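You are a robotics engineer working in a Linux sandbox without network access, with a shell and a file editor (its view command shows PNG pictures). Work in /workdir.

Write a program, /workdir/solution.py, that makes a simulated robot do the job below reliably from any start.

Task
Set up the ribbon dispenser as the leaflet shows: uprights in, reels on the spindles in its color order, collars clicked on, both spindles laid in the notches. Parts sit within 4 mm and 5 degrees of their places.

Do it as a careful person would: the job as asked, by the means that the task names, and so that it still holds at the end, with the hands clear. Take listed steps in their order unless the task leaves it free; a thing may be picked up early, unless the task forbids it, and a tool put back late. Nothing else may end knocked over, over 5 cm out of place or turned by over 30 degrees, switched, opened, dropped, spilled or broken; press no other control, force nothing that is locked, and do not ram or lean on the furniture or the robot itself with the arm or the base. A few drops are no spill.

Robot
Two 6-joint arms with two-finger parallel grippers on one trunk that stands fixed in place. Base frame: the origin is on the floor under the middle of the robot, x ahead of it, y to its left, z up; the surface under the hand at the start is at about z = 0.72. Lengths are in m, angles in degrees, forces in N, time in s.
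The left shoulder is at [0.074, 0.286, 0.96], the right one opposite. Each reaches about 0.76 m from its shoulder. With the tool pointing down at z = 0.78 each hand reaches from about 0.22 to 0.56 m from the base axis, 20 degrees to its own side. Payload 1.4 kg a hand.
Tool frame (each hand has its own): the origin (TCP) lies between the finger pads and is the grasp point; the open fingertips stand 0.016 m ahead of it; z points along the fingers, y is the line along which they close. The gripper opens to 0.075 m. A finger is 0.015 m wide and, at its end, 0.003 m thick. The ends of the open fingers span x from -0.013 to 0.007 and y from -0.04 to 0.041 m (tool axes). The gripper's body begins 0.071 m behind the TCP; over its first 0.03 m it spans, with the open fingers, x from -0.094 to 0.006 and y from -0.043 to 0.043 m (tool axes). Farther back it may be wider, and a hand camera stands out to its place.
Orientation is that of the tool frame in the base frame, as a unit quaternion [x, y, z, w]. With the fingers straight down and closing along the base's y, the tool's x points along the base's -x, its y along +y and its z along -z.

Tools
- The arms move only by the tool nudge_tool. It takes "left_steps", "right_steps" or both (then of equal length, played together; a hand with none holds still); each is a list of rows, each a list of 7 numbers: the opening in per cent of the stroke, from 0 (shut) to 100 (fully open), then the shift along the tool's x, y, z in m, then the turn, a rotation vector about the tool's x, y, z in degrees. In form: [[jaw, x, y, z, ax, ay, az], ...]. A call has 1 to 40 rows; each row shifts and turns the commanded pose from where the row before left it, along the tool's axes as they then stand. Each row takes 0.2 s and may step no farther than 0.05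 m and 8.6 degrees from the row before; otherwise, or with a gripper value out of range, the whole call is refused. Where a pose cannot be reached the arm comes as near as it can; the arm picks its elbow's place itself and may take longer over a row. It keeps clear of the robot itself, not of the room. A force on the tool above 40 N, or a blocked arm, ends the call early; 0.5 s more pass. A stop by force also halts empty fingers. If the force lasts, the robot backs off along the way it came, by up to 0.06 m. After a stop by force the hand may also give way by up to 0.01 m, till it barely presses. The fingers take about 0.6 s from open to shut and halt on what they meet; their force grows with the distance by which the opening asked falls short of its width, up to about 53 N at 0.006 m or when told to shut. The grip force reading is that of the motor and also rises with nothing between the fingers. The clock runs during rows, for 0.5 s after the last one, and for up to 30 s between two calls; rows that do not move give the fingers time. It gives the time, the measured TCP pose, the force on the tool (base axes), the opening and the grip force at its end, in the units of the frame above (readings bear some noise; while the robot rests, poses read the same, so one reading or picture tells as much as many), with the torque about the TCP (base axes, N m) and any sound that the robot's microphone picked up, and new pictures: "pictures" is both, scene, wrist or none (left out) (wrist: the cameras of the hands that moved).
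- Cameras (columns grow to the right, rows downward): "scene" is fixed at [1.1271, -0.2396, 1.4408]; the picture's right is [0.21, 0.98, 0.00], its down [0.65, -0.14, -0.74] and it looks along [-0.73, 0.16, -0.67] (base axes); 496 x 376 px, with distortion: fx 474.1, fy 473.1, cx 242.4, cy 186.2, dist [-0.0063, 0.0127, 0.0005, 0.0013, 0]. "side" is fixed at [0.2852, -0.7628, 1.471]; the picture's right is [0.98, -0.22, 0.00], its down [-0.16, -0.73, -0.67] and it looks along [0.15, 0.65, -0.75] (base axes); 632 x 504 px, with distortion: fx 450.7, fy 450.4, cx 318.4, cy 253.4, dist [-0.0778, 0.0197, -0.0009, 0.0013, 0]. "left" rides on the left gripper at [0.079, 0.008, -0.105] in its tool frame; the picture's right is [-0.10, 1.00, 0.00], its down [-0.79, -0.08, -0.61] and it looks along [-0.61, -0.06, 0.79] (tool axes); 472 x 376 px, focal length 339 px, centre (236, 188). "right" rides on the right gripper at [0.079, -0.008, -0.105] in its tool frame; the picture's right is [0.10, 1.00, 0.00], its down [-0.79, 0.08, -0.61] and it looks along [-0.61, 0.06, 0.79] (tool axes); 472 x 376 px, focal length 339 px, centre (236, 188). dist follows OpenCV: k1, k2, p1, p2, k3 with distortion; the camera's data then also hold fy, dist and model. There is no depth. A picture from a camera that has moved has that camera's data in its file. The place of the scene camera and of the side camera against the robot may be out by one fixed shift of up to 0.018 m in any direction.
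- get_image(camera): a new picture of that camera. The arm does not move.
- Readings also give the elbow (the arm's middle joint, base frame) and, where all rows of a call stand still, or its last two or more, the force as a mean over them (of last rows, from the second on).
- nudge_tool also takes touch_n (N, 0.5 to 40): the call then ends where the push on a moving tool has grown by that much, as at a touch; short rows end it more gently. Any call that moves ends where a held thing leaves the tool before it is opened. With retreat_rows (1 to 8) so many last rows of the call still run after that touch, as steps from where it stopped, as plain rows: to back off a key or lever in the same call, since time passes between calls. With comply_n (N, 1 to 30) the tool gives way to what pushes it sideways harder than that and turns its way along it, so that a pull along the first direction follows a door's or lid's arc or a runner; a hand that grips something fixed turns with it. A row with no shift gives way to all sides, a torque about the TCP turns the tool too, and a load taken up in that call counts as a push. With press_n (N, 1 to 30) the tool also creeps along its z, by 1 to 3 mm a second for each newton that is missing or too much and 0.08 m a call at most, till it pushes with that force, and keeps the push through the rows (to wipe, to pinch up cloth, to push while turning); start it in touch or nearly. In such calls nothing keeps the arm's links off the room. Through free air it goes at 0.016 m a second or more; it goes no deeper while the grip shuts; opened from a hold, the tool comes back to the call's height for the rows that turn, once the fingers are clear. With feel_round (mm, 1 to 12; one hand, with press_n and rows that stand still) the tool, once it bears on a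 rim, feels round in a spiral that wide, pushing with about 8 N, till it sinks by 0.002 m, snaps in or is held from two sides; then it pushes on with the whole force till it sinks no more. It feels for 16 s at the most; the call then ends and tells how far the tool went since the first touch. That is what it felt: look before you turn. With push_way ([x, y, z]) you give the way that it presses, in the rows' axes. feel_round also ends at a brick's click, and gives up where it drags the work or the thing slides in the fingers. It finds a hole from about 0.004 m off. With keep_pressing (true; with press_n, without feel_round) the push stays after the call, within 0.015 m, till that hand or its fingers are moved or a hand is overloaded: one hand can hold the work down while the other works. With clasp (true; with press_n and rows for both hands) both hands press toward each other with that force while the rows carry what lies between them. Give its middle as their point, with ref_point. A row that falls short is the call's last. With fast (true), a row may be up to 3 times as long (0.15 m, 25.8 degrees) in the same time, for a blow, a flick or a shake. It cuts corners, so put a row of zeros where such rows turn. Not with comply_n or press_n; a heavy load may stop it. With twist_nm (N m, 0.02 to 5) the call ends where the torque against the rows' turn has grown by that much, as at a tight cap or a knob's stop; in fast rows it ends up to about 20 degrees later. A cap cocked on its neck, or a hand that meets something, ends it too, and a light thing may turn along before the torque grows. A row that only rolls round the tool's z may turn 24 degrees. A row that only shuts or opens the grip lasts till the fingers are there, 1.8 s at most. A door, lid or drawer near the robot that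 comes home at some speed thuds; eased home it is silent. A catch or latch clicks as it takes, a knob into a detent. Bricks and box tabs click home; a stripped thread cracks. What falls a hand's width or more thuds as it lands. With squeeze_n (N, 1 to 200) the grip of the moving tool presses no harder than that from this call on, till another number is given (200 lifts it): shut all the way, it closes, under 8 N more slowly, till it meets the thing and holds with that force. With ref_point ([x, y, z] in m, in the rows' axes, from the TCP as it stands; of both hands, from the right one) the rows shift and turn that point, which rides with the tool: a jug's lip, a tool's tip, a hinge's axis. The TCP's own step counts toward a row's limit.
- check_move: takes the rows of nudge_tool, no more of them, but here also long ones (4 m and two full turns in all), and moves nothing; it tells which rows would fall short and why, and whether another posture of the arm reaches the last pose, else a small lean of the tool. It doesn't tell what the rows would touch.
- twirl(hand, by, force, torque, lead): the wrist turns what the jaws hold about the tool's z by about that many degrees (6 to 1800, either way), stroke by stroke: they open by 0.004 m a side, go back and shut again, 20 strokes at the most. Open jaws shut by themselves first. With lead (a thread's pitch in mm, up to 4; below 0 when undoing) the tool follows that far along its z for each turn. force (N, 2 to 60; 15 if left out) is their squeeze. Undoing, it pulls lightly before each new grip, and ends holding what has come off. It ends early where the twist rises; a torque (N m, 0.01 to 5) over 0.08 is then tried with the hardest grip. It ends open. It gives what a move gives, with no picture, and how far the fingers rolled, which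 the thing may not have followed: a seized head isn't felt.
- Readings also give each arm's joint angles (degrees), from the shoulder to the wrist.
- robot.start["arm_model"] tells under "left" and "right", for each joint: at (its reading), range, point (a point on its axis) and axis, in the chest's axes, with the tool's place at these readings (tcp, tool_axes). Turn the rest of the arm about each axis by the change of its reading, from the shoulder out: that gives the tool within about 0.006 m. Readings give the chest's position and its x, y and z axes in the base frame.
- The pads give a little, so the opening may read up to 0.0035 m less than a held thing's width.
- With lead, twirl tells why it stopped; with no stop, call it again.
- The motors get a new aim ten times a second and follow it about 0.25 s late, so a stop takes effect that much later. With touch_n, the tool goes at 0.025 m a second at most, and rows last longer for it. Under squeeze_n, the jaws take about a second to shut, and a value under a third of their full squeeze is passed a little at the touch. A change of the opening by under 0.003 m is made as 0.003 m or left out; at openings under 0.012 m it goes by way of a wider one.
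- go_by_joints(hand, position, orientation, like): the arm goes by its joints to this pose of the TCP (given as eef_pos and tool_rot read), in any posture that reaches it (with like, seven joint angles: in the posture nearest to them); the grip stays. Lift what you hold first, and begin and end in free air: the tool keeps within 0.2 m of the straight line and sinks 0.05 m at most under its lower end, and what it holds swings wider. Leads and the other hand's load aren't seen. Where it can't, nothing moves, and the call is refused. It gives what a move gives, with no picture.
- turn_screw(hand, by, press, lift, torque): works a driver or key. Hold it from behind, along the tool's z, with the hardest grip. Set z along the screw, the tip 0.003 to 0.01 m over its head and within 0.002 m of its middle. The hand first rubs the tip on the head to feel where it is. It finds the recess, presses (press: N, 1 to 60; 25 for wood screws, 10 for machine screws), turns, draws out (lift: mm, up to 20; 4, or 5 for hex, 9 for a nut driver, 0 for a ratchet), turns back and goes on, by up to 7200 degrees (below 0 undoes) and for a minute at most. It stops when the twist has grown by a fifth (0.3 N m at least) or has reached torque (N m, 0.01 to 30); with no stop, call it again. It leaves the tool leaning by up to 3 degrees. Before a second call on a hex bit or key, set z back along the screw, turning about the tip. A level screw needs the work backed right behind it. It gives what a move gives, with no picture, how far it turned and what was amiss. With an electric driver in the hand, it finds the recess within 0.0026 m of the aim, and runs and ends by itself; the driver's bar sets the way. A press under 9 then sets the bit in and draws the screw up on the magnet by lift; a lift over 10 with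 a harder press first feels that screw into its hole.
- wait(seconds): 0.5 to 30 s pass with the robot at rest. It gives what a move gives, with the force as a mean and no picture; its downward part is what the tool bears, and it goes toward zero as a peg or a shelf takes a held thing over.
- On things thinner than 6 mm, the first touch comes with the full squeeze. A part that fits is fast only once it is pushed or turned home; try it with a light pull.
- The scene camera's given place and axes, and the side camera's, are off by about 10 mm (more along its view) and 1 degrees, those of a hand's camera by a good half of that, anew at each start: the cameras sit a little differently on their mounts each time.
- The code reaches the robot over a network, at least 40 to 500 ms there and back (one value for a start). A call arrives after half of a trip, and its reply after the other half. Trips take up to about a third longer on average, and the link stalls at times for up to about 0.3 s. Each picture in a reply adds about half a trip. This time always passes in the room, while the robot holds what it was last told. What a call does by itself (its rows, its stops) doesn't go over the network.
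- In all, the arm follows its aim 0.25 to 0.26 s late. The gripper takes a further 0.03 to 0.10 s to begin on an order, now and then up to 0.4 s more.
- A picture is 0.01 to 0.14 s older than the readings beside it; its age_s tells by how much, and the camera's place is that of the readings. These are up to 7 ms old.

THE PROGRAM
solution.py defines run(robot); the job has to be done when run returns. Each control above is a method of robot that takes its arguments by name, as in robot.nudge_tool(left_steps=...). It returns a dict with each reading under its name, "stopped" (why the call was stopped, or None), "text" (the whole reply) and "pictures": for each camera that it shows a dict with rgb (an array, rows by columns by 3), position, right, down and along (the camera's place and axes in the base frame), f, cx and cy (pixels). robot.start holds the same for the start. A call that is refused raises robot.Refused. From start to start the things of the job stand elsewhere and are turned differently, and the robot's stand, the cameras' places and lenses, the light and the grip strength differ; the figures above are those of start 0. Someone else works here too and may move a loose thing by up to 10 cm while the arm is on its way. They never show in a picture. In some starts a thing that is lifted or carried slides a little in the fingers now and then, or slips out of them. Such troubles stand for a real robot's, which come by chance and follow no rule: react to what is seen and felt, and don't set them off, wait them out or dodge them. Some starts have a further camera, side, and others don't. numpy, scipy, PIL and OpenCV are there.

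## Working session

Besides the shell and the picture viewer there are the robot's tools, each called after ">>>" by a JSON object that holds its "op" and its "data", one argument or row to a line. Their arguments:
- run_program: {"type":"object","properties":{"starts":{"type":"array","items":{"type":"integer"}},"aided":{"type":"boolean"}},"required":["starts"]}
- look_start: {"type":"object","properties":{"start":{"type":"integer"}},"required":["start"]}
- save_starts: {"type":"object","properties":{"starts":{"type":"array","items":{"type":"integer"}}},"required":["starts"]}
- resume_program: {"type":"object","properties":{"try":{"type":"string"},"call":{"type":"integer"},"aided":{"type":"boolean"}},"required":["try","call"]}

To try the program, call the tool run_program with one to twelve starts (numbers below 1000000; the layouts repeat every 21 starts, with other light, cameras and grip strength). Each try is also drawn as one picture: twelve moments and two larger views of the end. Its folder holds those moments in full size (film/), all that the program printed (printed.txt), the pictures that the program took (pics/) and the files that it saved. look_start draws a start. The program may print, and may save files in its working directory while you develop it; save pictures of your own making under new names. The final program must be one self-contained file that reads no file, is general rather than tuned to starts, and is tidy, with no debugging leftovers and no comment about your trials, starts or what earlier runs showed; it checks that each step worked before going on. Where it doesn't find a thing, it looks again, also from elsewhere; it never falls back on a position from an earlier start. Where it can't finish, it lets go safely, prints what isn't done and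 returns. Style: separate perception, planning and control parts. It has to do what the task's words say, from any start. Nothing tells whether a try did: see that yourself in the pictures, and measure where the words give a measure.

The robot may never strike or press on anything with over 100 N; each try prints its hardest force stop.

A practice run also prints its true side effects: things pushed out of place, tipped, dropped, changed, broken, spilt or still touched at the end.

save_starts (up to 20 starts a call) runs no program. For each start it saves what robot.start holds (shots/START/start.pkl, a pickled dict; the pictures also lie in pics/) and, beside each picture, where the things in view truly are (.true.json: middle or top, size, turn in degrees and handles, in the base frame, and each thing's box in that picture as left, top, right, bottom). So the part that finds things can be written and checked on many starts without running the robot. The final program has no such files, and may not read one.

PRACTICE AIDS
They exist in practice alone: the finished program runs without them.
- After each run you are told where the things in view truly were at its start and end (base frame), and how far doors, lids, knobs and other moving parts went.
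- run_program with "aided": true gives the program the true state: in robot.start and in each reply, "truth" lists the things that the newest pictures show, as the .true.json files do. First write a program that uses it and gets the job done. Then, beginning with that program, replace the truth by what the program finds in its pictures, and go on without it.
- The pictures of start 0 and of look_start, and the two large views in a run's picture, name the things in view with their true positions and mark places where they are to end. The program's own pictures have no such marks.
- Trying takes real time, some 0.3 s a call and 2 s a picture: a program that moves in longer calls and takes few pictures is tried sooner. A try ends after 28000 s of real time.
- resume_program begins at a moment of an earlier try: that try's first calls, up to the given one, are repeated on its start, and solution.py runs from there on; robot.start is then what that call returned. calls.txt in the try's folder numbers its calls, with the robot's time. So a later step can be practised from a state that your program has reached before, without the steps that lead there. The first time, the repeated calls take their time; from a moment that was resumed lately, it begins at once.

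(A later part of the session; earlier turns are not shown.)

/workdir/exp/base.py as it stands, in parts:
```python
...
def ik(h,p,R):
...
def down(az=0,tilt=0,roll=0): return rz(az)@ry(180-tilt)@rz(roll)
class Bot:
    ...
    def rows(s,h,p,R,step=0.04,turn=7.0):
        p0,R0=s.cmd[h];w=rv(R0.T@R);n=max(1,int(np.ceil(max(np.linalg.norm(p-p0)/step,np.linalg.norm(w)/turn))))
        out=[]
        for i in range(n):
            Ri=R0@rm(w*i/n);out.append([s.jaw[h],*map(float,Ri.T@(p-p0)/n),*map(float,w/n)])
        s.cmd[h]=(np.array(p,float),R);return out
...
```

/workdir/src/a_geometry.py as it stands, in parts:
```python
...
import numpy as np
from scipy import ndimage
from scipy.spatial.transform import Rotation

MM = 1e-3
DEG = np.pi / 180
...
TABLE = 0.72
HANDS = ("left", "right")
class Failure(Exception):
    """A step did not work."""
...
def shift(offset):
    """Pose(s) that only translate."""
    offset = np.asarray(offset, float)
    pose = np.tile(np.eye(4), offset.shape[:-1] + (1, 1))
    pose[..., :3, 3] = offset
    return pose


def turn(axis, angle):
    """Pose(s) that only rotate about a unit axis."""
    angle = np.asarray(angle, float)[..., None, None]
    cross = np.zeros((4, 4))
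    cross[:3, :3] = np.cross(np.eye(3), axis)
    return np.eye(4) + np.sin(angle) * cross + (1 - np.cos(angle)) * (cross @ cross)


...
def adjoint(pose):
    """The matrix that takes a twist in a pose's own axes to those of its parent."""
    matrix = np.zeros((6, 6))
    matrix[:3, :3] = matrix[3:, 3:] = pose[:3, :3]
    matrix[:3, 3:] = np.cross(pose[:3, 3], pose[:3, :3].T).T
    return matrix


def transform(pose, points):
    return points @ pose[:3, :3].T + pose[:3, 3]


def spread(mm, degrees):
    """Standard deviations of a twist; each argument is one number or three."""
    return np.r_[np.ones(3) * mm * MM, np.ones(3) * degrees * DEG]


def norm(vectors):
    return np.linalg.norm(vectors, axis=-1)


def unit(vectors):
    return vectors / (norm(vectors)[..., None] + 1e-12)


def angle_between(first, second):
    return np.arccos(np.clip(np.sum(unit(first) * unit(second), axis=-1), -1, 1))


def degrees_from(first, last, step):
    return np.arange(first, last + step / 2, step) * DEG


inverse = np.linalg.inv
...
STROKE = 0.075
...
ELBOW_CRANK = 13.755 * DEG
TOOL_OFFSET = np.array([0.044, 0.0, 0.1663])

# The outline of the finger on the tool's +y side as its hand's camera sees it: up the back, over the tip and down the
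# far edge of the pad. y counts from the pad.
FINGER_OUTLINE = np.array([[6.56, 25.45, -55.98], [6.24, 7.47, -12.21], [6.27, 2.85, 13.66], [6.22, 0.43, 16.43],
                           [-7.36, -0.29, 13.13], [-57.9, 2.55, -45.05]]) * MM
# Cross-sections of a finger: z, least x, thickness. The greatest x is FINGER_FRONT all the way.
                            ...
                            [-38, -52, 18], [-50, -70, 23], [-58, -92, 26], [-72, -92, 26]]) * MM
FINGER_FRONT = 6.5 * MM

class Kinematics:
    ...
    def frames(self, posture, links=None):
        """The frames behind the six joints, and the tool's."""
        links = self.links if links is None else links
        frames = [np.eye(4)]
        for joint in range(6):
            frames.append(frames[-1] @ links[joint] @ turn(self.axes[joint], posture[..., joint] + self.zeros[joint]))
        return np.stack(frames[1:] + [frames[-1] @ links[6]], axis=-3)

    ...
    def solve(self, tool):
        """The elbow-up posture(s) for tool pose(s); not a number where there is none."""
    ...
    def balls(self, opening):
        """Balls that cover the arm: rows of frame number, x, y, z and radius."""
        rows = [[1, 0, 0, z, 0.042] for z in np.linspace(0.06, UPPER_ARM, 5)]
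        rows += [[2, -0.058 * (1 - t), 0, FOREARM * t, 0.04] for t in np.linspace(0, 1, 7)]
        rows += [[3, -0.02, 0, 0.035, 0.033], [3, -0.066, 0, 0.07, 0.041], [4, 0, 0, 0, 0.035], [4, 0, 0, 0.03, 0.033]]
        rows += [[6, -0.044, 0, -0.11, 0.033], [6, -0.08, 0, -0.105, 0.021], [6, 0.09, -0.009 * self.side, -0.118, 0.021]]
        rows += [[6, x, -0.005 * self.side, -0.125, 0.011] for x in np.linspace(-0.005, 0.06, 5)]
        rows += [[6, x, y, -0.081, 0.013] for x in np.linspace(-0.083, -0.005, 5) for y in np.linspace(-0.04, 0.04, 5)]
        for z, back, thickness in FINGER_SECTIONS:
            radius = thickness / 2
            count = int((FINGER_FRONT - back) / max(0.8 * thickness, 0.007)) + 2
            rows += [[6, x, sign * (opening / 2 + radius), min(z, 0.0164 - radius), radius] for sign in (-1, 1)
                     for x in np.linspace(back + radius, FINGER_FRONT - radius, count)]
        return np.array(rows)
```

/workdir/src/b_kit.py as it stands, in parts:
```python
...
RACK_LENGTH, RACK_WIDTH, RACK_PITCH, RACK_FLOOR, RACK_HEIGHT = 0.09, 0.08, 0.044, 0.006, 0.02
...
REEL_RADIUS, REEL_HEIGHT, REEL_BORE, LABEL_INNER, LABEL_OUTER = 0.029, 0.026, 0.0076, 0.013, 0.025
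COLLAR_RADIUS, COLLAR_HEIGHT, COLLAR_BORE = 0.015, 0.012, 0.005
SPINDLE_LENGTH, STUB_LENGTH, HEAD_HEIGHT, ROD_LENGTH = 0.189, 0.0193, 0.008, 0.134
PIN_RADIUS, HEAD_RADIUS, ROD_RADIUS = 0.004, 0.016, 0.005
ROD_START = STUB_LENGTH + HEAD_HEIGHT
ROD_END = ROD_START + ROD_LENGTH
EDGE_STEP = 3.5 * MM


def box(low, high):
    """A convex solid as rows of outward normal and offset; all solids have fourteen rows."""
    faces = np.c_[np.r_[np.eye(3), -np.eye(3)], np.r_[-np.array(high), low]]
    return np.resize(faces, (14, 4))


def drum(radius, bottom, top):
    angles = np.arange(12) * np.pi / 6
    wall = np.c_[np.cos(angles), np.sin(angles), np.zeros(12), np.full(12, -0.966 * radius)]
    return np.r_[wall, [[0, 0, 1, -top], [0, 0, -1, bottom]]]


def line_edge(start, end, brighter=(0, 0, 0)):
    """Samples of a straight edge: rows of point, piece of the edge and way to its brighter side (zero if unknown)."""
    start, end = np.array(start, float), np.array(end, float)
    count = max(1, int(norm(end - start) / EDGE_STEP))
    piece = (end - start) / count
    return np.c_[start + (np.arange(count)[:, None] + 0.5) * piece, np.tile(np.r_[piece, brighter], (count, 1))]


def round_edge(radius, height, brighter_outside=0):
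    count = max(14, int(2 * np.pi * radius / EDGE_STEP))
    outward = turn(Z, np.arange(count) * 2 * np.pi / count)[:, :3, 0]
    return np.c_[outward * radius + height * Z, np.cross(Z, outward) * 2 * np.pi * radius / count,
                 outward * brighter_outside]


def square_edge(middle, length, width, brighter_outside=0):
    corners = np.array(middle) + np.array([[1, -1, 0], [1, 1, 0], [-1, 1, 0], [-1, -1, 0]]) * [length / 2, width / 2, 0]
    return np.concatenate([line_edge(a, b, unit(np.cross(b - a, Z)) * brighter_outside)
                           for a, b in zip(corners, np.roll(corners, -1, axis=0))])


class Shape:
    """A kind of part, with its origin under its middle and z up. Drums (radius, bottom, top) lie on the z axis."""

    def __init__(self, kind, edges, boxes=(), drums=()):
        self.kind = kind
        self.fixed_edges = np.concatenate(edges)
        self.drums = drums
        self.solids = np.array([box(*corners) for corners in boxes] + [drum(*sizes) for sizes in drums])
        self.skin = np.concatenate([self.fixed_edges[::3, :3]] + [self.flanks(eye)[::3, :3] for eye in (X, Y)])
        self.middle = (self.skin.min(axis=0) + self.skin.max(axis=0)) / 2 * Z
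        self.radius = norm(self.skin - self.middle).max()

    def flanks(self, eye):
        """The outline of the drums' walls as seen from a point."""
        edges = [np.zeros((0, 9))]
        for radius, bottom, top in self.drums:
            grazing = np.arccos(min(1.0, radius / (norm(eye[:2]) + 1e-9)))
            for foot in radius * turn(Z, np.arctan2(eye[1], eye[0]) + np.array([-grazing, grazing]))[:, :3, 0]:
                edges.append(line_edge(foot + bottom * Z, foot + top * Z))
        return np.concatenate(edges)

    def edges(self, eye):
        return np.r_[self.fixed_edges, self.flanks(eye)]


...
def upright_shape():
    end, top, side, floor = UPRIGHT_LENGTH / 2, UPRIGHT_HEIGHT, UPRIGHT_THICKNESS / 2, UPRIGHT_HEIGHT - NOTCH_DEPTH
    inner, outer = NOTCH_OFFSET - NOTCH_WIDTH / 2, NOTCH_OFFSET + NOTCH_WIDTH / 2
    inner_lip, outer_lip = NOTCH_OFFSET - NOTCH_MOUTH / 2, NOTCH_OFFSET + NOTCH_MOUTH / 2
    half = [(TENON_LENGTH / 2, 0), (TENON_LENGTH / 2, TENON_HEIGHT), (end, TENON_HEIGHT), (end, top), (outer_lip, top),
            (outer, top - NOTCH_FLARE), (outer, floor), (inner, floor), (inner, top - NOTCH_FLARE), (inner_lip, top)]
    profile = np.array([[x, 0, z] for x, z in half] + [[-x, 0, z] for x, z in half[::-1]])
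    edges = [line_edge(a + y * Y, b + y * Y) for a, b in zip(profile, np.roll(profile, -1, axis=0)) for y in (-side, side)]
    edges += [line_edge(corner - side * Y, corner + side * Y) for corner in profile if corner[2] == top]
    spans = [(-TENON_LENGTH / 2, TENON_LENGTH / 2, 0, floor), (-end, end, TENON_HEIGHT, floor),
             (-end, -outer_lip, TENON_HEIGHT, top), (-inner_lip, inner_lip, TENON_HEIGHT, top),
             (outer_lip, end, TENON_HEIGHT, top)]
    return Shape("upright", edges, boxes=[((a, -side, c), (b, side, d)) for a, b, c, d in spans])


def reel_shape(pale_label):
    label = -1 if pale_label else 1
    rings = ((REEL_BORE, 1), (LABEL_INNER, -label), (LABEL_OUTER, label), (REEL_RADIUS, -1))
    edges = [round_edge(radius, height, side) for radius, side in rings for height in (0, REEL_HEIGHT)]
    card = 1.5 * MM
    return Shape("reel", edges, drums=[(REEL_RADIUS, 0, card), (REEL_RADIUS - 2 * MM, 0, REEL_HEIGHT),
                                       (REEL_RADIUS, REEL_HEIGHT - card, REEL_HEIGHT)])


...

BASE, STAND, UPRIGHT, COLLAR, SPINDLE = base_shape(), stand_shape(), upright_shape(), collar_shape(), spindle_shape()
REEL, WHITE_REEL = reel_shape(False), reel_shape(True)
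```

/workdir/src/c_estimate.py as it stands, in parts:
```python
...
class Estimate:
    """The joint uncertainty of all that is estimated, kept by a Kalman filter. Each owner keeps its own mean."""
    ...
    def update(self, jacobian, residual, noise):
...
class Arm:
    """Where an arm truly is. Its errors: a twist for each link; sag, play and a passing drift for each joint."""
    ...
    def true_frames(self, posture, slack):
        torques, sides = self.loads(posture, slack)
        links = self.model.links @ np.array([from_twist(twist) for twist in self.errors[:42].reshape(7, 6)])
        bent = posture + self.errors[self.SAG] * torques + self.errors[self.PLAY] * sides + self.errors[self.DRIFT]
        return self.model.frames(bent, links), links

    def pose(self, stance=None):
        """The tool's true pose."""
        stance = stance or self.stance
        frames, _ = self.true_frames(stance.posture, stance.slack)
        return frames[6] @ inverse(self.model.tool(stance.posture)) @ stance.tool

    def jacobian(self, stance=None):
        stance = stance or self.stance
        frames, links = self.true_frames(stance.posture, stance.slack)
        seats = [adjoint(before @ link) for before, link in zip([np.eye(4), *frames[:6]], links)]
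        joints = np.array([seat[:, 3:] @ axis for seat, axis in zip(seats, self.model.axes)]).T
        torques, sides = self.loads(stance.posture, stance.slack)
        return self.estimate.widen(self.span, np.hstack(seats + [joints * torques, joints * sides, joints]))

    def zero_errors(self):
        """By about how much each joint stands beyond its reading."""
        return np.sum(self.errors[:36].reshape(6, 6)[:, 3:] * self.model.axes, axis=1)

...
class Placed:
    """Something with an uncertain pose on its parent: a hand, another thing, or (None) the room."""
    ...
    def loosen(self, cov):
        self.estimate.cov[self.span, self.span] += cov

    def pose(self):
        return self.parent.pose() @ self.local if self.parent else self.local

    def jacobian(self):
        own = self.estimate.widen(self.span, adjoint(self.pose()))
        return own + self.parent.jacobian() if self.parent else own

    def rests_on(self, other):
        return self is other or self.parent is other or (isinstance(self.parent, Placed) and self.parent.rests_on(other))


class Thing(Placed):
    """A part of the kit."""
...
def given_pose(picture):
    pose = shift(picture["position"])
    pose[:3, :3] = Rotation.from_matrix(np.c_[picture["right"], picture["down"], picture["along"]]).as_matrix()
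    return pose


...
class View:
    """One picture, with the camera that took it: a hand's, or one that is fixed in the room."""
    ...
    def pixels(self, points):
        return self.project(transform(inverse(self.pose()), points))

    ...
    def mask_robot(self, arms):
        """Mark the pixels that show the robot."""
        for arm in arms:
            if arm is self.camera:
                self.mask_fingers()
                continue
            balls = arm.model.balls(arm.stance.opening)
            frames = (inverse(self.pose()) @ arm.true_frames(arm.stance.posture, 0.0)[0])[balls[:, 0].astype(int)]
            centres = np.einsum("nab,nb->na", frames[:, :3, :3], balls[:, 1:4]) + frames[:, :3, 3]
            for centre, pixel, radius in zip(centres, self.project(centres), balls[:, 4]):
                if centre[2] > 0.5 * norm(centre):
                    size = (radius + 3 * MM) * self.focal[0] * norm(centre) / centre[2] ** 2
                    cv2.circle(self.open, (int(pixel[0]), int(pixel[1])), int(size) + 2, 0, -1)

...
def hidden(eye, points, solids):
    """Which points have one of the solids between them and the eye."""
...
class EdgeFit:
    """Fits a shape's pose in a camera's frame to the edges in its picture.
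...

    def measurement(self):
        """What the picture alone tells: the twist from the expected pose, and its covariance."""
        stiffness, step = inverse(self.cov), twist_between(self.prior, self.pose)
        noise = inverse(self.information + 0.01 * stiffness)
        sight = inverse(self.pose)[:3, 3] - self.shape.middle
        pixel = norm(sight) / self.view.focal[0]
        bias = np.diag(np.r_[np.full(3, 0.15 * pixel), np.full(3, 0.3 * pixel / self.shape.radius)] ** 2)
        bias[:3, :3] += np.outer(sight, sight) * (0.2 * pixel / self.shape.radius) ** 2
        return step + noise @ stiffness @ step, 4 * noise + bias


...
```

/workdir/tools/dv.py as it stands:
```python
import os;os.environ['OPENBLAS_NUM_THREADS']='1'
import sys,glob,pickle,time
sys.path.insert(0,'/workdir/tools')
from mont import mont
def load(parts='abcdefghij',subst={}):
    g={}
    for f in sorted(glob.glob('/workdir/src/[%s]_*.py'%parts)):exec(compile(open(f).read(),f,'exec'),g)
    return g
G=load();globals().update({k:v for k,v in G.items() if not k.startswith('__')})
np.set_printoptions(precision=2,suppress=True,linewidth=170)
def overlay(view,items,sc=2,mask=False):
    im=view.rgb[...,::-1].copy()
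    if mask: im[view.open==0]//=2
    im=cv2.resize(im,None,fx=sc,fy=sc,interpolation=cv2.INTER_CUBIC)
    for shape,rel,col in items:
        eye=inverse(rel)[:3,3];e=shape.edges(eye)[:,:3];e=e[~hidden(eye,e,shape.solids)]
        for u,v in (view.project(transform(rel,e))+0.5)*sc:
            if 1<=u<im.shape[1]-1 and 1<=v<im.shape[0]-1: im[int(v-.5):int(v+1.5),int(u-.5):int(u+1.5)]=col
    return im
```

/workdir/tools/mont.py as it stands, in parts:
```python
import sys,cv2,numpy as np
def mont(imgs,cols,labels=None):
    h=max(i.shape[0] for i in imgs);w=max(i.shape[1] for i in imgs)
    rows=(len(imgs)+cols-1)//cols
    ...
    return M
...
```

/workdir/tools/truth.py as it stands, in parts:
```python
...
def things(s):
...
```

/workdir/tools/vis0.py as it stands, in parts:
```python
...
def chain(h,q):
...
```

View /workdir/v/a.jpg

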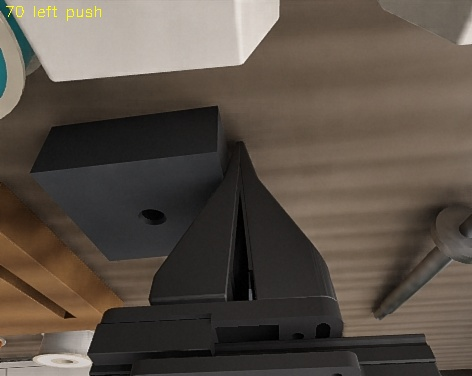

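```bash
cd /workdir
cd tools && cat > t8.py <<'E'
from dv import *
from truth import things as TT
def tpose(t,shape):
    R=turn(Z,t['yaw']*DEG)@turn(X,t['tilt']*DEG)
    return shift(t['centre'])@R@shift(-t['size'][2]/2*Z)
ims=[]
def boxe(lo,hi):
    lo,hi=np.array(lo),np.array(hi);m=(lo+hi)/2
    return Shape('b',[square_edge([m[0],m[1],z],*(hi-lo)[:2]) for z in (lo[2],hi[2])]+[line_edge([x,y,lo[2]],[x,y,hi[2]]) for x in (lo[0],hi[0]) for y in (lo[1],hi[1])],boxes=[(lo,hi)])
B=[boxe(*b) for b in eval(sys.argv[1])]
for s,c in ((0,'scene'),(0,'side'),(3,'scene'),(3,'side')):
    st=pickle.load(open(f'/workdir/shots/{s}/start.pkl','rb'));est=Estimate();arms=[Arm(h,st,est) for h in HANDS]
    cam=Placed(est,given_pose(st['pictures'][c]),spread(12,1.2));v=View(st['pictures'][c],cam,arms);v.mask_robot(arms)
    th=[Thing(est,'',BASE if 'base' in t['name'] else REEL,tpose(t,0),spread(.3,.1)) for t in sorted(TT(s),key=lambda t:t['name']) if t['name'][-4:] in('base','reel')]
    o=[]
    for t in th:
        J=adjoint(inverse(t.pose()))@(t.jacobian()-v.jacobian());f=EdgeFit(v,t.shape,inverse(v.pose())@t.pose(),J@est.cov@J.T);o.append(round(f.share,2))
        if f.share>.6 and f.amount>20:est.update(J,*f.measurement())
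    print(np.array(o));v.open[:]=1;v.mask_robot(arms)
    im=overlay(v,[(b,inverse(v.pose()),(0,255,0)) for b in B],1.5);im=(255*(im/255.)**.6).astype(np.uint8)
    cs,_=cv2.findContours(cv2.resize(1-v.open,im.shape[1::-1]),cv2.RETR_LIST,cv2.CHAIN_APPROX_NONE);cv2.drawContours(im,cs,-1,(0,0,255),1)
    ims.append(im[:650,:850])
cv2.imwrite('/workdir/v/a.jpg',mont(ims,2,list('abcd')))
E
python3 t8.py "[((-.06,-.4,.83),(.15,.4,.89)),((-.05,-.05,.89),(.05,.05,1.4))]"
```

```text
[0.93 0.98 0.99 0.58 0.98 0.99 0.99 0.99 0.99 0.96 0.99]
[0.99 0.96 0.98 0.6  0.99 0.97 0.51 0.98 0.42 0.94 0.99]
[0.91 0.92 0.91 0.56 0.99 0.98 0.99 0.84 0.96 0.99 1.  ]
[0.99 0.   0.98 0.59 0.98 0.61 0.96 0.98 0.99 0.   0.98]
```

View /workdir/v/a.jpg

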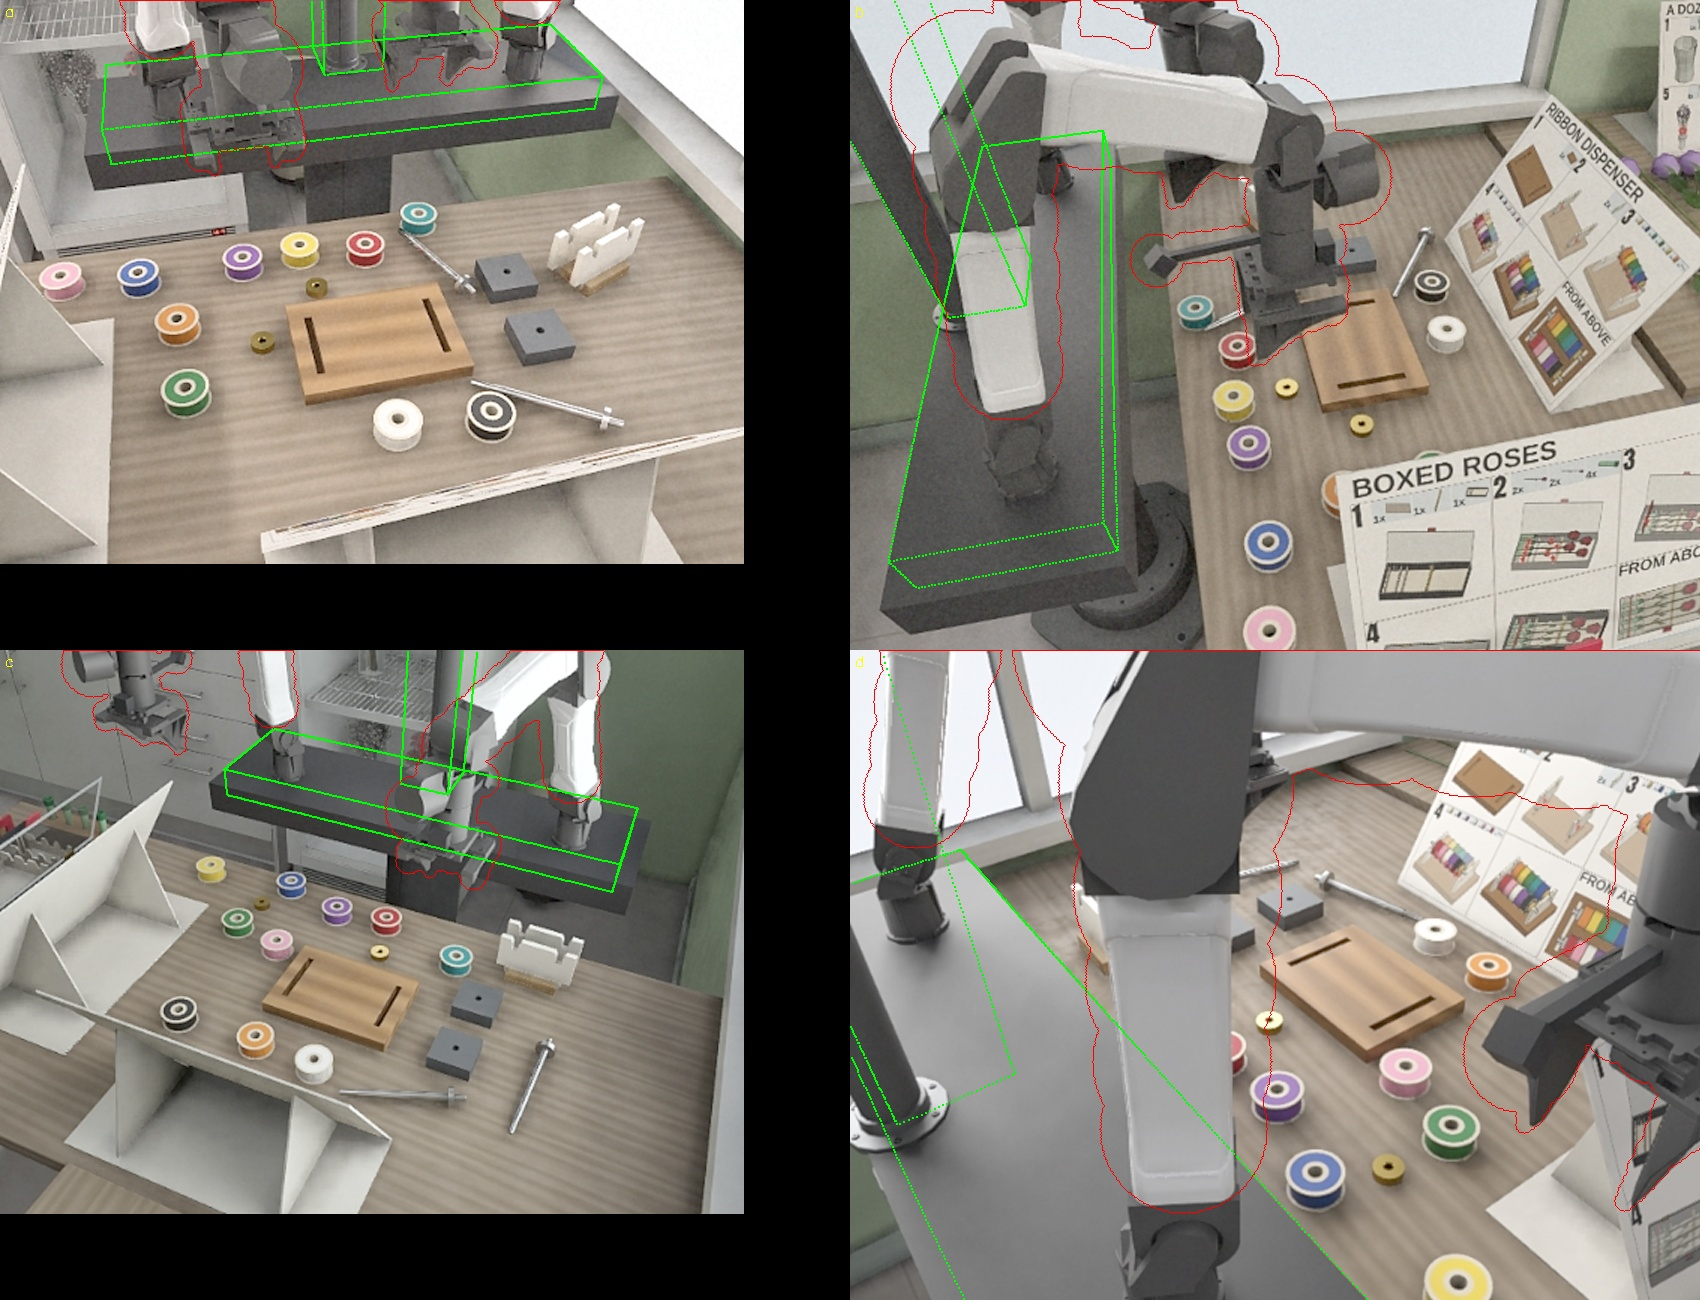

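```bash
cd /workdir/tools && cat >> t8.py <<'E'
E
sed -i 's/^    print(np.array(o));v.open/    V[s,c]=v;v.open/; s/^ims=\[\]/ims=[];V={}/' t8.py && cat >> t8.py <<'E'
from scipy.optimize import least_squares
for obs in ({(0,'scene'):(85,155),(3,'scene'):(210,135),(0,'side'):(274,568)},{(0,'scene'):(618,95),(3,'scene'):(638,238)},{(0,'scene'):(94,191),(3,'scene'):(214,162),(0,'side'):(288,594)}):
    r=least_squares(lambda p:np.concatenate([V[k].pixels(p)+.5-np.array(u)/1.5 for k,u in obs.items()]),[.15,0,.9]);print(r.x*1e3,r.fun)
E
python3 t8.py "[]"; cd ..; python3 - <<'E'
import pickle,numpy as np
A=np.array([pickle.load(open(f'shots/{s}/start.pkl','rb'))['chest position'] for s in range(40) if s!=5]);print(A.min(0),A.max(0))
for s in range(0,21):
    if s==5: s=26
    st=pickle.load(open(f'shots/{s}/start.pkl','rb'));print(s,st['left_eef_pos'],st['left_tool_rot'],st['right_eef_pos'],st['right_tool_rot']) if s%4==0 else 0
E
```

```text
[ 160.18 -433.03  854.04] [-0.37  1.33 -0.04 -0.88 -0.42 -0.51]
[147.15 440.05 849.74] [-0.02 -0.08 -0.01  0.09]
[ 160.54 -433.28  790.01] [ 0.59  0.92 -0.63 -1.19 -0.25 -0.04]
[-2.000e-04 -2.000e-04  9.598e-01] [2.000e-04 3.000e-04 9.602e-01]
0 [0.2697, 0.042, 0.9978] [0.002, 1.0, -0.006, 0.001] [0.3367, -0.2064, 0.9406] [0.0, 1.0, 0.003, 0.001]
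4 [0.2718, 0.0394, 0.9905] [0.001, 1.0, 0.0, 0.005] [0.3272, -0.2205, 1.0037] [0.001, 1.0, 0.003, -0.001]
8 [0.3263, 0.5258, 0.9404] [-0.001, 1.0, 0.011, 0.001] [0.3043, -0.1376, 0.9781] [0.001, 1.0, 0.003, 0.0]
12 [0.3158, 0.1085, 0.9413] [0.001, 1.0, -0.003, 0.001] [0.3363, -0.2065, 0.9697] [-0.001, 1.0, 0.004, 0.0]
16 [0.309, 0.1318, 1.0124] [0.0, 1.0, 0.001, 0.004] [0.301, -0.1438, 1.0119] [0.0, 1.0, 0.005, 0.0]
20 [0.3169, 0.1022, 0.9809] [0.002, 1.0, -0.004, 0.0] [0.3384, -0.2028, 0.9406] [0.0, 1.0, 0.004, 0.0]
```

```bash
cd /workdir/tools && cat > t9.py <<'E'
from vis0 import *
np.set_printoptions(precision=2,suppress=True,linewidth=170)
for run,h,n in (('005_start20','right',99),('005_start4','right',99),('007_start3','left',54),('004_start0','right',28)):
    L=pickle.load(open(f'/workdir/runs/{run}/log.pkl','rb'));rows=[]
    for tag,k,r in L[1:n]:
        if h+'_steps' not in k: continue
        qc=ik(h,*k['cmd'][h])
        if qc is None: break
        q=np.delete(r[h+'_joint angles'],2);P,A,t,R=chain(h,q)
        tau=np.sum(A*(np.cross(t-P,r[h+'_ft_force'])+r[h+'_wrist_torque']),1)
        rows.append(np.r_[np.radians(q-qc),tau])
    A=np.array(rows);print(run,'K',np.array([np.polyfit(A[:,j],A[:,6+j],1)[0] for j in range(6)]),'corr',np.array([np.corrcoef(A[:,j],A[:,6+j])[0,1] for j in range(6)]),'sd',A[:,6:].std(0))
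E
python3 t9.py
```

```text
005_start20 K [  9.62  -6.37  29.   -19.28   0.12   0.52] corr [ 0.16 -0.14  0.31 -0.24  0.01  0.04] sd [0.25 0.37 0.83 0.58 0.11 0.07]
005_start4 K [ 16.69 -16.04  33.04 -19.71  -0.82   1.45] corr [ 0.28 -0.35  0.34 -0.23 -0.05  0.12] sd [0.26 0.33 0.8  0.57 0.1  0.07]
007_start3 K [24.88 -1.44 81.97 -2.43 -5.59  5.89] corr [ 0.31 -0.07  0.29 -0.08 -0.29  0.38] sd [0.27 0.49 1.21 0.79 0.1  0.06]
004_start0 K [  38.27  -54.33  188.   -138.97  -17.89    6.87] corr [ 0.45 -0.67  0.79 -0.49 -0.14  0.62] sd [0.18 0.39 1.09 0.74 0.1  0.05]
```

```bash
cd /workdir && python3 - <<'E'
s=open('src/b_kit.py').read()
a=s.index('class Shape:');b=s.index('    def flanks')
s=s[:a]+'''def pinch(height, pitch, depth):
    """A grasp in a part's frame. The point `depth` ahead of the TCP lies on the part's axis at the given height, the
    fingers close along y, and they point `pitch` away from straight down."""
    return shift(height * Z) @ turn(Y, np.pi - pitch) @ shift(-depth * Z)


class Shape:
    """A kind of part, with its origin under its middle and z up. Drums (radius, bottom, top) lie on the z axis.

    Grasps are tool poses in its frame, in which the fingers are `width` apart; symmetries leave it looking the same.
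    """

    def __init__(self, kind, edges, boxes=(), drums=(), width=0.0, grasps=(), symmetries=(np.eye(4),)):
        self.kind, self.drums = kind, drums
        self.width, self.grasps, self.symmetries = width, np.array(grasps), np.array(symmetries)
        self.fixed_edges = np.concatenate(edges)
        self.solids = np.array([box(*corners) for corners in boxes] + [drum(*sizes) for sizes in drums])
        points = np.concatenate([self.fixed_edges] + [self.flanks(eye) for eye in (X, Y)])[:, :3]
        points = points[np.argsort(-norm(points[:, :2]), kind="stable")]
        self.skin = points[np.unique(np.round(points / 0.014), axis=0, return_index=True)[1]]
        self.middle = (points.min(axis=0) + points.max(axis=0)) / 2 * Z
        self.radius = norm(points - self.middle).max()

'''+s[b:]
s=s.replace('''    return Shape("upright", edges, boxes=[((a, -side, c), (b, side, d)) for a, b, c, d in spans])''',
'''    return Shape("upright", edges, boxes=[((a, -side, c), (b, side, d)) for a, b, c, d in spans], width=2 * side,
                 grasps=[pinch(top - 0.018, pitch, 0) for pitch in degrees_from(-50, 50, 10)], symmetries=HALF_TURNS)''')
a=s.index('def reel_shape');b=s.index('BASE, STAND, UPRIGHT')
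s=s[:a]+'''def disc_grasps(depth):
    """Grasps across a disc that keep the fingertips just off the surface on which it lies."""
    return [pinch(3 * MM + (FINGER_TIP - depth) * np.cos(pitch) + 7 * MM * abs(np.sin(pitch)), pitch, depth)
            for pitch in degrees_from(-90, 90, 7.5)]


def reel_shape(label_shows):
    rings = [(REEL_BORE, 1), (REEL_RADIUS, -1)] + [(LABEL_INNER, -1), (LABEL_OUTER, 1)] * label_shows
    edges = [round_edge(radius, height, side) for radius, side in rings for height in (0, REEL_HEIGHT)]
    card = 1.5 * MM
    drums = [(REEL_RADIUS, 0, card), (RIBBON_RADIUS, 0, REEL_HEIGHT), (REEL_RADIUS, REEL_HEIGHT - card, REEL_HEIGHT)]
    flip = shift(REEL_HEIGHT * Z) @ turn(X, np.pi)
    return Shape("reel", edges, drums=drums, width=2 * REEL_RADIUS, grasps=disc_grasps(2 * MM),
                 symmetries=np.r_[SPINS, flip @ SPINS])


def collar_shape():
    edges = [round_edge(radius, height) for radius in (COLLAR_BORE, COLLAR_RADIUS) for height in (0, COLLAR_HEIGHT)]
    return Shape("collar", edges, drums=[(COLLAR_RADIUS, 0, COLLAR_HEIGHT)], width=2 * COLLAR_RADIUS,
                 grasps=disc_grasps(9 * MM), symmetries=SPINS)


def spindle_shape():
    edges = [round_edge(HEAD_RADIUS, STUB_LENGTH), round_edge(HEAD_RADIUS, ROD_START), round_edge(PIN_RADIUS, 0),
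             round_edge(PIN_RADIUS / 2, SPINDLE_LENGTH - 0.5 * MM)]
    drums = [(PIN_RADIUS, 0, STUB_LENGTH), (HEAD_RADIUS, STUB_LENGTH, ROD_START), (ROD_RADIUS, ROD_START, ROD_END),
             (PIN_RADIUS, ROD_END, SPINDLE_LENGTH - 3 * MM)]
    grasps = []
    for height in (0.07, 0.085, 0.1, 0.115, 0.13):
        room = HEAD_RADIUS - (height - ROD_START) * np.sin(SPINDLE_SLANT) - 2 * MM
        for pitch in np.r_[degrees_from(-140, -40, 10), degrees_from(40, 140, 10)]:
            overshoot = (room - 5 * MM * abs(np.cos(pitch))) / abs(np.sin(pitch))
            grasps.append(pinch(height, pitch, FINGER_TIP - overshoot))
    return Shape("spindle", edges, drums=drums, width=2 * ROD_RADIUS, grasps=grasps, symmetries=SPINS)


def rack_shape():
    half = np.array([RACK_LENGTH, RACK_WIDTH, 0]) / 2
    return Shape("rack", [square_edge(RACK_HEIGHT * Z, RACK_LENGTH, RACK_WIDTH)], boxes=[(-half, half + RACK_HEIGHT * Z)])


'''+s[b:]
s=s.replace("REEL, WHITE_REEL = reel_shape(False), reel_shape(True)","REEL, WHITE_REEL, RACK = reel_shape(True), reel_shape(False), rack_shape()")
s=s.replace("EDGE_STEP = 3.5 * MM\n","""RIBBON_RADIUS = 0.027
SPINDLE_SLANT = np.arctan((HEAD_RADIUS - PIN_RADIUS) / (SPINDLE_LENGTH - PIN_RADIUS - ROD_START))
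EDGE_STEP = 3.5 * MM
SPINS, HALF_TURNS = turn(Z, degrees_from(0, 345, 15)), turn(Z, [0, np.pi])
""")
open('src/b_kit.py','w').write(s)
s=open('src/a_geometry.py').read()
s=s.replace("FINGER_FRONT = 6.5 * MM","FINGER_FRONT, FINGER_TIP = 6.5 * MM, 16.4 * MM").replace("min(z, 0.0164 - radius)","min(z, FINGER_TIP - radius)")
s=s.replace("from scipy import ndimage\n","from scipy import ndimage\nfrom scipy.sparse.csgraph import dijkstra\nfrom scipy.spatial.distance import cdist\n")
s=s.replace('''TOOL_OFFSET = np.array([0.044, 0.0, 0.1663])
''','''TOOL_OFFSET = np.array([0.044, 0.0, 0.1663])
# Boxes round the pedestal, the beam that carries the arms, the mast and the shoulders.
TRUNK = (((-0.1, -0.09, 0.0), (0.09, 0.09, 0.8)), ((-0.1, -0.44, 0.785), (0.16, 0.44, 0.856)),
         ((-0.1, -0.05, 0.8), (0.01, 0.05, 2.0)), ((0.0, 0.25, 0.8), (0.115, 0.35, 1.0)),
         ((0.0, -0.35, 0.8), (0.115, -0.25, 1.0)))
''')
s=s.rstrip()+'''


def place_balls(frames, balls):
    """The centres of an arm's balls, given its frames."""
    centres = np.empty(frames.shape[:-3] + (len(balls), 3))
    for link in np.unique(balls[:, 0]).astype(int):
        frame, mine = frames[..., link, :3, :], balls[:, 0] == link
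        centres[..., mine, :] = balls[mine, 1:4] @ frame[..., :3].swapaxes(-1, -2) + frame[..., None, :, 3]
    return centres


'''
open('src/a_geometry.py','w').write(s)
s=open('src/c_estimate.py').read()
s=s.replace('''            frames = (inverse(self.pose()) @ arm.true_frames(arm.stance.posture, 0.0)[0])[balls[:, 0].astype(int)]
            centres = np.einsum("nab,nb->na", frames[:, :3, :3], balls[:, 1:4]) + frames[:, :3, 3]
''','''            centres = place_balls(inverse(self.pose()) @ arm.true_frames(arm.stance.posture, 0.0)[0], balls)
''')
open('src/c_estimate.py','w').write(s)
E
cat > src/d_world.py <<'E'
# ======================================================================================================================
# Perception: what is known of the room
# ======================================================================================================================

class Room:
    """The space that is taken by the robot's trunk and by whatever stands on the table and is not of the kit."""

    CELL = 0.01
    CORNER = np.array([-0.1, -0.85, TABLE])
    CELLS = (115, 171, 50)

    def __init__(self):
        self.points = self.CORNER + self.CELL * np.stack(np.indices(self.CELLS, np.float32), axis=-1)
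        self.bare = np.zeros(self.CELLS[:2], bool)
        self.set_heights(np.zeros(self.CELLS[:2]))

    def set_heights(self, heights):
        taken = self.points[..., 2] - TABLE < heights[..., None]
        self.distances = ndimage.distance_transform_edt(~taken) * self.CELL - self.CELL / 2 if taken.any() else 1.0
        for low, high in TRUNK:
            outside = np.maximum(np.maximum(low - self.points, self.points - high), 0)
            self.distances = np.minimum(self.distances, norm(outside))

    def distance(self, points):
        cells = np.moveaxis((points - self.CORNER) / self.CELL, -1, 0)
        return ndimage.map_coordinates(self.distances, cells, order=1, mode="nearest")


class World:
    """The arms, the cameras and the parts, kept up to date from readings and pictures."""

    # The share of a part's edges that has to be found for it to count as seen.
    LEAST_SHARE = {"reel": 0.62, "base": 0.62, "stand": 0.6, "upright": 0.5, "collar": 0.55, "spindle": 0.55}

    def __init__(self, start):
        self.estimate = Estimate()
        self.arms = [Arm(hand, start, self.estimate) for hand in HANDS]
        self.fixed_cameras = {name: Placed(self.estimate, given_pose(picture), spread(12, 1.2))
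                              for name, picture in start["pictures"].items() if name not in HANDS}
        self.things = []
        self.room = Room()

    def add(self, name, shape, pose, sigmas):
        self.things.append(Thing(self.estimate, name, shape, pose, sigmas))
        return self.things[-1]

    def all(self, kind):
        return [thing for thing in self.things if thing.shape.kind == kind]

    def other(self, arm):
        return self.arms[arm is self.arms[0]]

    def read(self, reply):
        """Take in a reply's readings; returns its pictures as views."""
        if "left_eef_pos" in reply:
            for arm in self.arms:
                arm.read(reply)
        cameras = {**self.fixed_cameras, **dict(zip(HANDS, self.arms))}
        views = [View(picture, cameras[name], self.arms) for name, picture in (reply.get("pictures") or {}).items()]
        for view in views:
            view.mask_robot(self.arms)
        return views

    def screens(self, eye, point, radius, but=()):
        """The solids of the parts that may stand between an eye and a ball."""
        sight, solids = point - eye, [np.zeros((0, 14, 4))]
        for thing in self.things:
            way = thing.middle() - eye
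            along = np.clip(way @ sight / (sight @ sight), 0, 1)
            if thing not in but and norm(way - along * sight) < thing.shape.radius + along * radius:
                solids.append(thing.solids())
        return np.concatenate(solids)

    def fit(self, view, thing, slack=0.0):
        """Fit a part to a view, near where it is expected; slack is a covariance by which it may have moved."""
        pose, camera = thing.pose(), view.pose()
        jacobian = adjoint(inverse(pose)) @ (thing.jacobian() - view.jacobian())
        screens = self.screens(camera[:3, 3], thing.middle(), thing.shape.radius, [thing]) @ camera
        cov = jacobian @ self.estimate.cov @ jacobian.T + slack
        return EdgeFit(view, thing.shape, inverse(camera) @ pose, cov, screens), jacobian

    def track(self, view, thing, slacks=()):
        """Update a part from a view. True if it shows there, False if it should but does not, None if it can't."""
        middle = transform(inverse(view.pose()), thing.middle())
        if angle_between(middle, Z) - np.arcsin(min(1.0, thing.shape.radius / norm(middle))) > 42 * DEG:
            return None
        fit, jacobian = self.fit(view, thing)
        if fit.amount < 22:
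            return None
        least, moved = self.LEAST_SHARE[thing.shape.kind], 0.0
        for slack in slacks:
            if fit.share < 0.88 or fit.surprise() > 3:
                wider, _ = self.fit(view, thing, slack)
                if wider.amount >= 22 and wider.share > fit.share + (0.06 if fit.surprise() <= 3 else -0.03):
                    fit, moved = wider, slack
        if fit.share < least or fit.surprise() > 5:
            return False
        thing.loosen(moved)
        self.estimate.update(jacobian, *fit.measurement())
        return True

    def observe(self, view, watched=None):
        """Update all parts from a view. Those watched come with ways in which they may have moved, and come last."""
        watched, eye = watched or {}, view.pose()[:3, 3]
        landmarks = [thing for thing in self.things if thing.shape.kind in ("reel", "base", "stand")
                     and thing.parent is None and thing not in watched]
        landmarks.sort(key=lambda thing: norm(thing.middle() - eye))
        seen = {thing: self.track(view, thing, [table_slack(thing, 3, 2)]) for thing in landmarks}
        seen.update({thing: self.track(view, thing, slacks) for thing, slacks in watched.items()})
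        return seen


def slack_about(thing, frame, mm, degrees):
    """The covariance, in a part's frame, of a motion that is given in another frame."""
    lever = adjoint(inverse(thing.pose()) @ frame)
    return lever @ np.diag(spread(mm, degrees) ** 2) @ lever.T


def table_slack(thing, mm, degrees):
    """The covariance of a part that may have slid on the table."""
    return slack_about(thing, shift(thing.middle()), [mm, mm, 0], [0, 0, degrees])


E
python3 - <<'E'
s=open('/workdir/src/c_estimate.py').read()
s=s.replace('''    def measurement(self):''','''    def surprise(self):
        """By how many standard deviations the fit lies off the expected pose."""
        step, noise = self.measurement()
        return np.sqrt(step @ np.linalg.solve(self.cov + noise, step))

    def measurement(self):''')
open('/workdir/src/c_estimate.py','w').write(s)
E
cat > src/f_plan.py <<'E'
# ======================================================================================================================
# Planning
# ======================================================================================================================

TRAVEL_ROOM = 0.02
GRASP_GAP = 8.5 * MM
# About how far the hand moves for a radian of each joint.
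JOINT_LEVERS = np.array([0.4, 0.4, 0.35, 0.22, 0.17, 0.09])


class Clearance:
    """Tells how much room an arm has in given postures, with the parts in its hand or (loaded false) without."""

    def __init__(self, world, arm, opening, ignored=(), loaded=True):
        self.model, self.room = arm.model, world.room
        balls = arm.model.balls(opening)
        on_tool, fingers = balls[:, 0] == 6, (balls[:, 0] == 6) & (balls[:, 3] > -0.03)
        self.own_pairs = np.flatnonzero(on_tool & (balls[:, 4] > 0.02)), np.flatnonzero(balls[:, 0] <= 2)
        balls[:, 4] += np.where(on_tool, np.where(fingers, 0, 2 * MM), 8 * MM)
        held = [thing for thing in world.things if thing.rests_on(arm)]
        for thing in held if loaded else ():
            skin = transform(inverse(arm.pose()) @ thing.pose(), thing.shape.skin[::1 + len(held) // 4])
            balls = np.r_[balls, np.c_[np.full(len(skin), 6), skin, np.full(len(skin), 2 * MM)]]
        self.balls = balls
        self.table_bonus = np.where(np.pad(fingers, (0, len(balls) - len(fingers))), 4 * MM, 0)
        self.bodies = [(thing.middle(), thing.shape.radius, thing.solids()) for thing in world.things
                       if thing not in held and thing not in ignored]
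        other = world.other(arm)
        other_balls = other.model.balls(other.stance.opening)
        other_balls = np.r_[other_balls[other_balls[:, 4] > 0.02], other_balls[other_balls[:, 4] <= 0.02][::3]]
        self.other = place_balls(other.true_frames(other.stance.posture, 0.0)[0], other_balls), other_balls[:, 4] + 0.012

    def __call__(self, postures):
        parts = [self.measure(postures[first:first + 200]) for first in range(0, len(postures), 200)]
        return np.concatenate(parts + [np.zeros(0)])

    def measure(self, postures):
        centres, radii = place_balls(self.model.frames(postures), self.balls), self.balls[:, 4]
        distances = np.minimum(self.room.distance(centres), centres[..., 2] - TABLE + self.table_bonus)
        reach = radii + TRAVEL_ROOM + 5 * MM
        for middle, radius, solids in self.bodies:
            near = cdist(centres.reshape(-1, 3), [middle]).reshape(distances.shape) < radius + reach
            beyond = centres[near] @ solids[..., :3].reshape(-1, 3).T + solids[..., 3].ravel()
            distances[near] = np.minimum(distances[near], beyond.reshape(-1, *solids.shape[:2]).max(2).min(1))
        other, other_radii = self.other
        near = np.all((centres > other.min(axis=0) - 0.13) & (centres < other.max(axis=0) + 0.13), axis=-1)
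        distances[near] = np.minimum(distances[near], (cdist(centres[near], other) - other_radii).min(axis=1))
        tool, links = self.own_pairs
        own = norm(centres[:, tool, None] - centres[:, None, links]).min(axis=(1, 2)) - 0.06
        return np.minimum(np.minimum((distances - radii).min(axis=1), own), TRAVEL_ROOM + 5 * MM)


class Goal:
    """Where a part is to go: a pose on a parent (or in the room), which it enters from `entry` above."""

    def __init__(self, parent, local, entry=0.0, gap=GRASP_GAP, symmetries=None):
        self.parent, self.local, self.entry, self.gap, self.symmetries = parent, local, entry, gap, symmetries

    def pose(self):
        return self.parent.pose() @ self.local if self.parent else self.local


def way_out(tools, distance):
    """Tool poses drawn back from a grasp: along the fingers and upward."""
    return shift(unit(0.6 * Z - tools[..., :3, 2]) * distance) @ tools


def leeway(arm, postures):
    return np.minimum(arm.model.leeway(postures), arm.model.leeway(postures - arm.zero_errors()))


def rate(arm, clearance, stations):
    """How well an arm can take each tool pose of stations[0] and those that go with it; minus infinity if not at all."""
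    postures = np.array([arm.model.solve(tools) for tools in stations])
    spare = leeway(arm, postures).min(axis=0)
    room = np.where(spare > 0, 1.0, -1.0)
    for station in postures:
        left = room > 1.5 * MM
        room[left] = np.minimum(room[left], clearance(station[left]))
    twisted = np.sum(((np.nan_to_num(postures[0][..., 4:]) - [np.pi / 2, 0]) / [70 * DEG, 150 * DEG]) ** 2, axis=-1)
    score = -(1 - np.minimum(spare / (18 * DEG), 1)) ** 2 - 2 * (1 - np.minimum(room / (6 * MM), 1)) ** 2 - 0.3 * twisted
    return np.where(room > 1.5 * MM, score, -np.inf)


def rate_picks(world, arm, thing, pose, grasps, width):
    """Scores of taking a part at a pose, by grasp and symmetry."""
    tools = pose @ thing.shape.symmetries @ grasps[:, None]
    load = [other for other in world.things if other.rests_on(thing)]
    clearance = Clearance(world, arm, min(STROKE, width + 2 * GRASP_GAP), load, loaded=False)
    return rate(arm, clearance, [tools, way_out(tools, 0.03), way_out(tools, 0.06), shift(0.04 * Z) @ tools])


def rate_places(world, arm, thing, goal, grasps, width):
    """Scores of putting a part at a goal, by grasp and symmetry."""
    tools = goal.pose() @ thing.shape.symmetries @ grasps[:, None]
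    load = [other for other in world.things if other.rests_on(thing)]
    clearance = Clearance(world, arm, min(STROKE, width + 2 * goal.gap), load, loaded=False)
    return rate(arm, clearance, [tools, way_out(tools, 0.03), way_out(tools, 0.06), shift((goal.entry + 0.02) * Z) @ tools])


def plan_route(world, arm, goal, opening):
    """Postures by which an arm gets from where it is to a goal posture, touching nothing."""
    model, clearance = arm.model, Clearance(world, arm, opening)
    start = model.solve(arm.pose())
    ends = np.array([start if np.isfinite(start).all() else arm.stance.posture + arm.zero_errors(), goal])
    end_room = clearance(ends) - 1.5 * MM

    def free(postures):
        away = cdist(postures * JOINT_LEVERS, ends * JOINT_LEVERS)
        return clearance(postures) >= np.minimum((end_room + 0.15 * away).min(axis=1), TRAVEL_ROOM)

    def passable(first, second):
        return free(np.linspace(first, second, int(norm((second - first) * JOINT_LEVERS) / 0.01) + 3)[1:-1]).all()

    if passable(*ends):
        return ends
    dice = np.random.default_rng(0)
    raised = np.concatenate([model.solve(shift(height * Z) @ model.tool(ends)) for height in (0.04, 0.09, 0.15, 0.22)]
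                            + [model.solve(way_out(model.tool(ends), distance)) for distance in (0.04, 0.1)]
                            + [ends - np.array([0, angle, 0, 0, 0, 0]) for angle in degrees_from(10, 40, 15)])
    for count, scatter in ((40, 12 * DEG), (150, 28 * DEG)):
        shares = np.clip(dice.random((count, 1)) + 0.25 * dice.standard_normal((count, 6)), 0, 1)
        nodes = ends[0] + shares * (ends[1] - ends[0]) + scatter * dice.standard_normal((count, 6))
        nodes[:, 1] -= dice.random(count) * 35 * DEG
        nodes = np.r_[raised, nodes]
        nodes = nodes[leeway(arm, nodes) > 0]
        nodes = np.r_[ends, nodes[free(nodes)]]
        lengths = cdist(nodes * JOINT_LEVERS, nodes * JOINT_LEVERS) + 0.02
        checked = np.zeros(lengths.shape, bool)
        for _ in range(6 * count):
            previous = dijkstra(lengths, indices=1, return_predecessors=True)[1]
            route = [0]
            while route[-1] not in (1, -9999):
                route.append(previous[route[-1]])
            if route[-1] != 1:
                break
            for a, b in zip(route, route[1:]):
                if not checked[a, b] and not passable(nodes[a], nodes[b]):
                    lengths[a, b] = lengths[b, a] = 0
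                    break
                checked[a, b] = checked[b, a] = True
            else:
                return nodes[route]
    raise Failure(f"the {arm.hand} arm finds no free way")


def plan_look(world, arm, point, distance, elevation, former=(), subjects=()):
    """A tool pose from which a hand's camera sees a point from about this distance and elevation, and from another
    side than the former eyes did; None if there is none."""
    dice, count = np.random.default_rng(len(former)), 2500
    bearing = np.arctan2(*(point - arm.model.root)[[1, 0]])
    tools = (turn(Z, bearing) @ turn(Y, dice.uniform(95, 205, count) * DEG) @ turn(X, dice.uniform(-55, 55, count) * DEG)
             @ turn(Z, dice.uniform(-100, 100, count) * DEG))
    ranges = distance * np.exp(dice.uniform(-0.1, 0.8, count))
    sights = tools[:, :3, :3] @ arm.mount[:3, :3] @ unit(np.array([0, -0.27, 1]))
    eyes = point - sights * ranges[:, None]
    tools[:, :3, 3] = eyes - tools[:, :3, :3] @ arm.mount[:3, 3]
    postures = arm.model.solve(tools)
    costs = np.log(ranges / distance) + ((np.arcsin(-sights[:, 2]) - elevation) / (35 * DEG)) ** 2
    costs += 0.6 * norm((postures - arm.stance.posture) * JOINT_LEVERS)
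    for eye in former:
        costs += np.exp(-(angle_between(sights, point - eye) / (35 * DEG)) ** 2)
    order = [index for index in np.argsort(costs) if leeway(arm, postures[index]) > 5 * DEG][:300]
    clearance = Clearance(world, arm, arm.stance.opening)
    centres, radii = clearance.other
    for index, room in zip(order, clearance(postures[order])):
        line = np.linspace(eyes[index], point - 0.04 * sights[index], 12)
        if (room > TRAVEL_ROOM and (cdist(line, centres) > radii).all()
                and not hidden(eyes[index], point[None], world.screens(eyes[index], point, 0.0, subjects))[0]):
            return tools[index]
    return None


E
```

```text
(no output)
```

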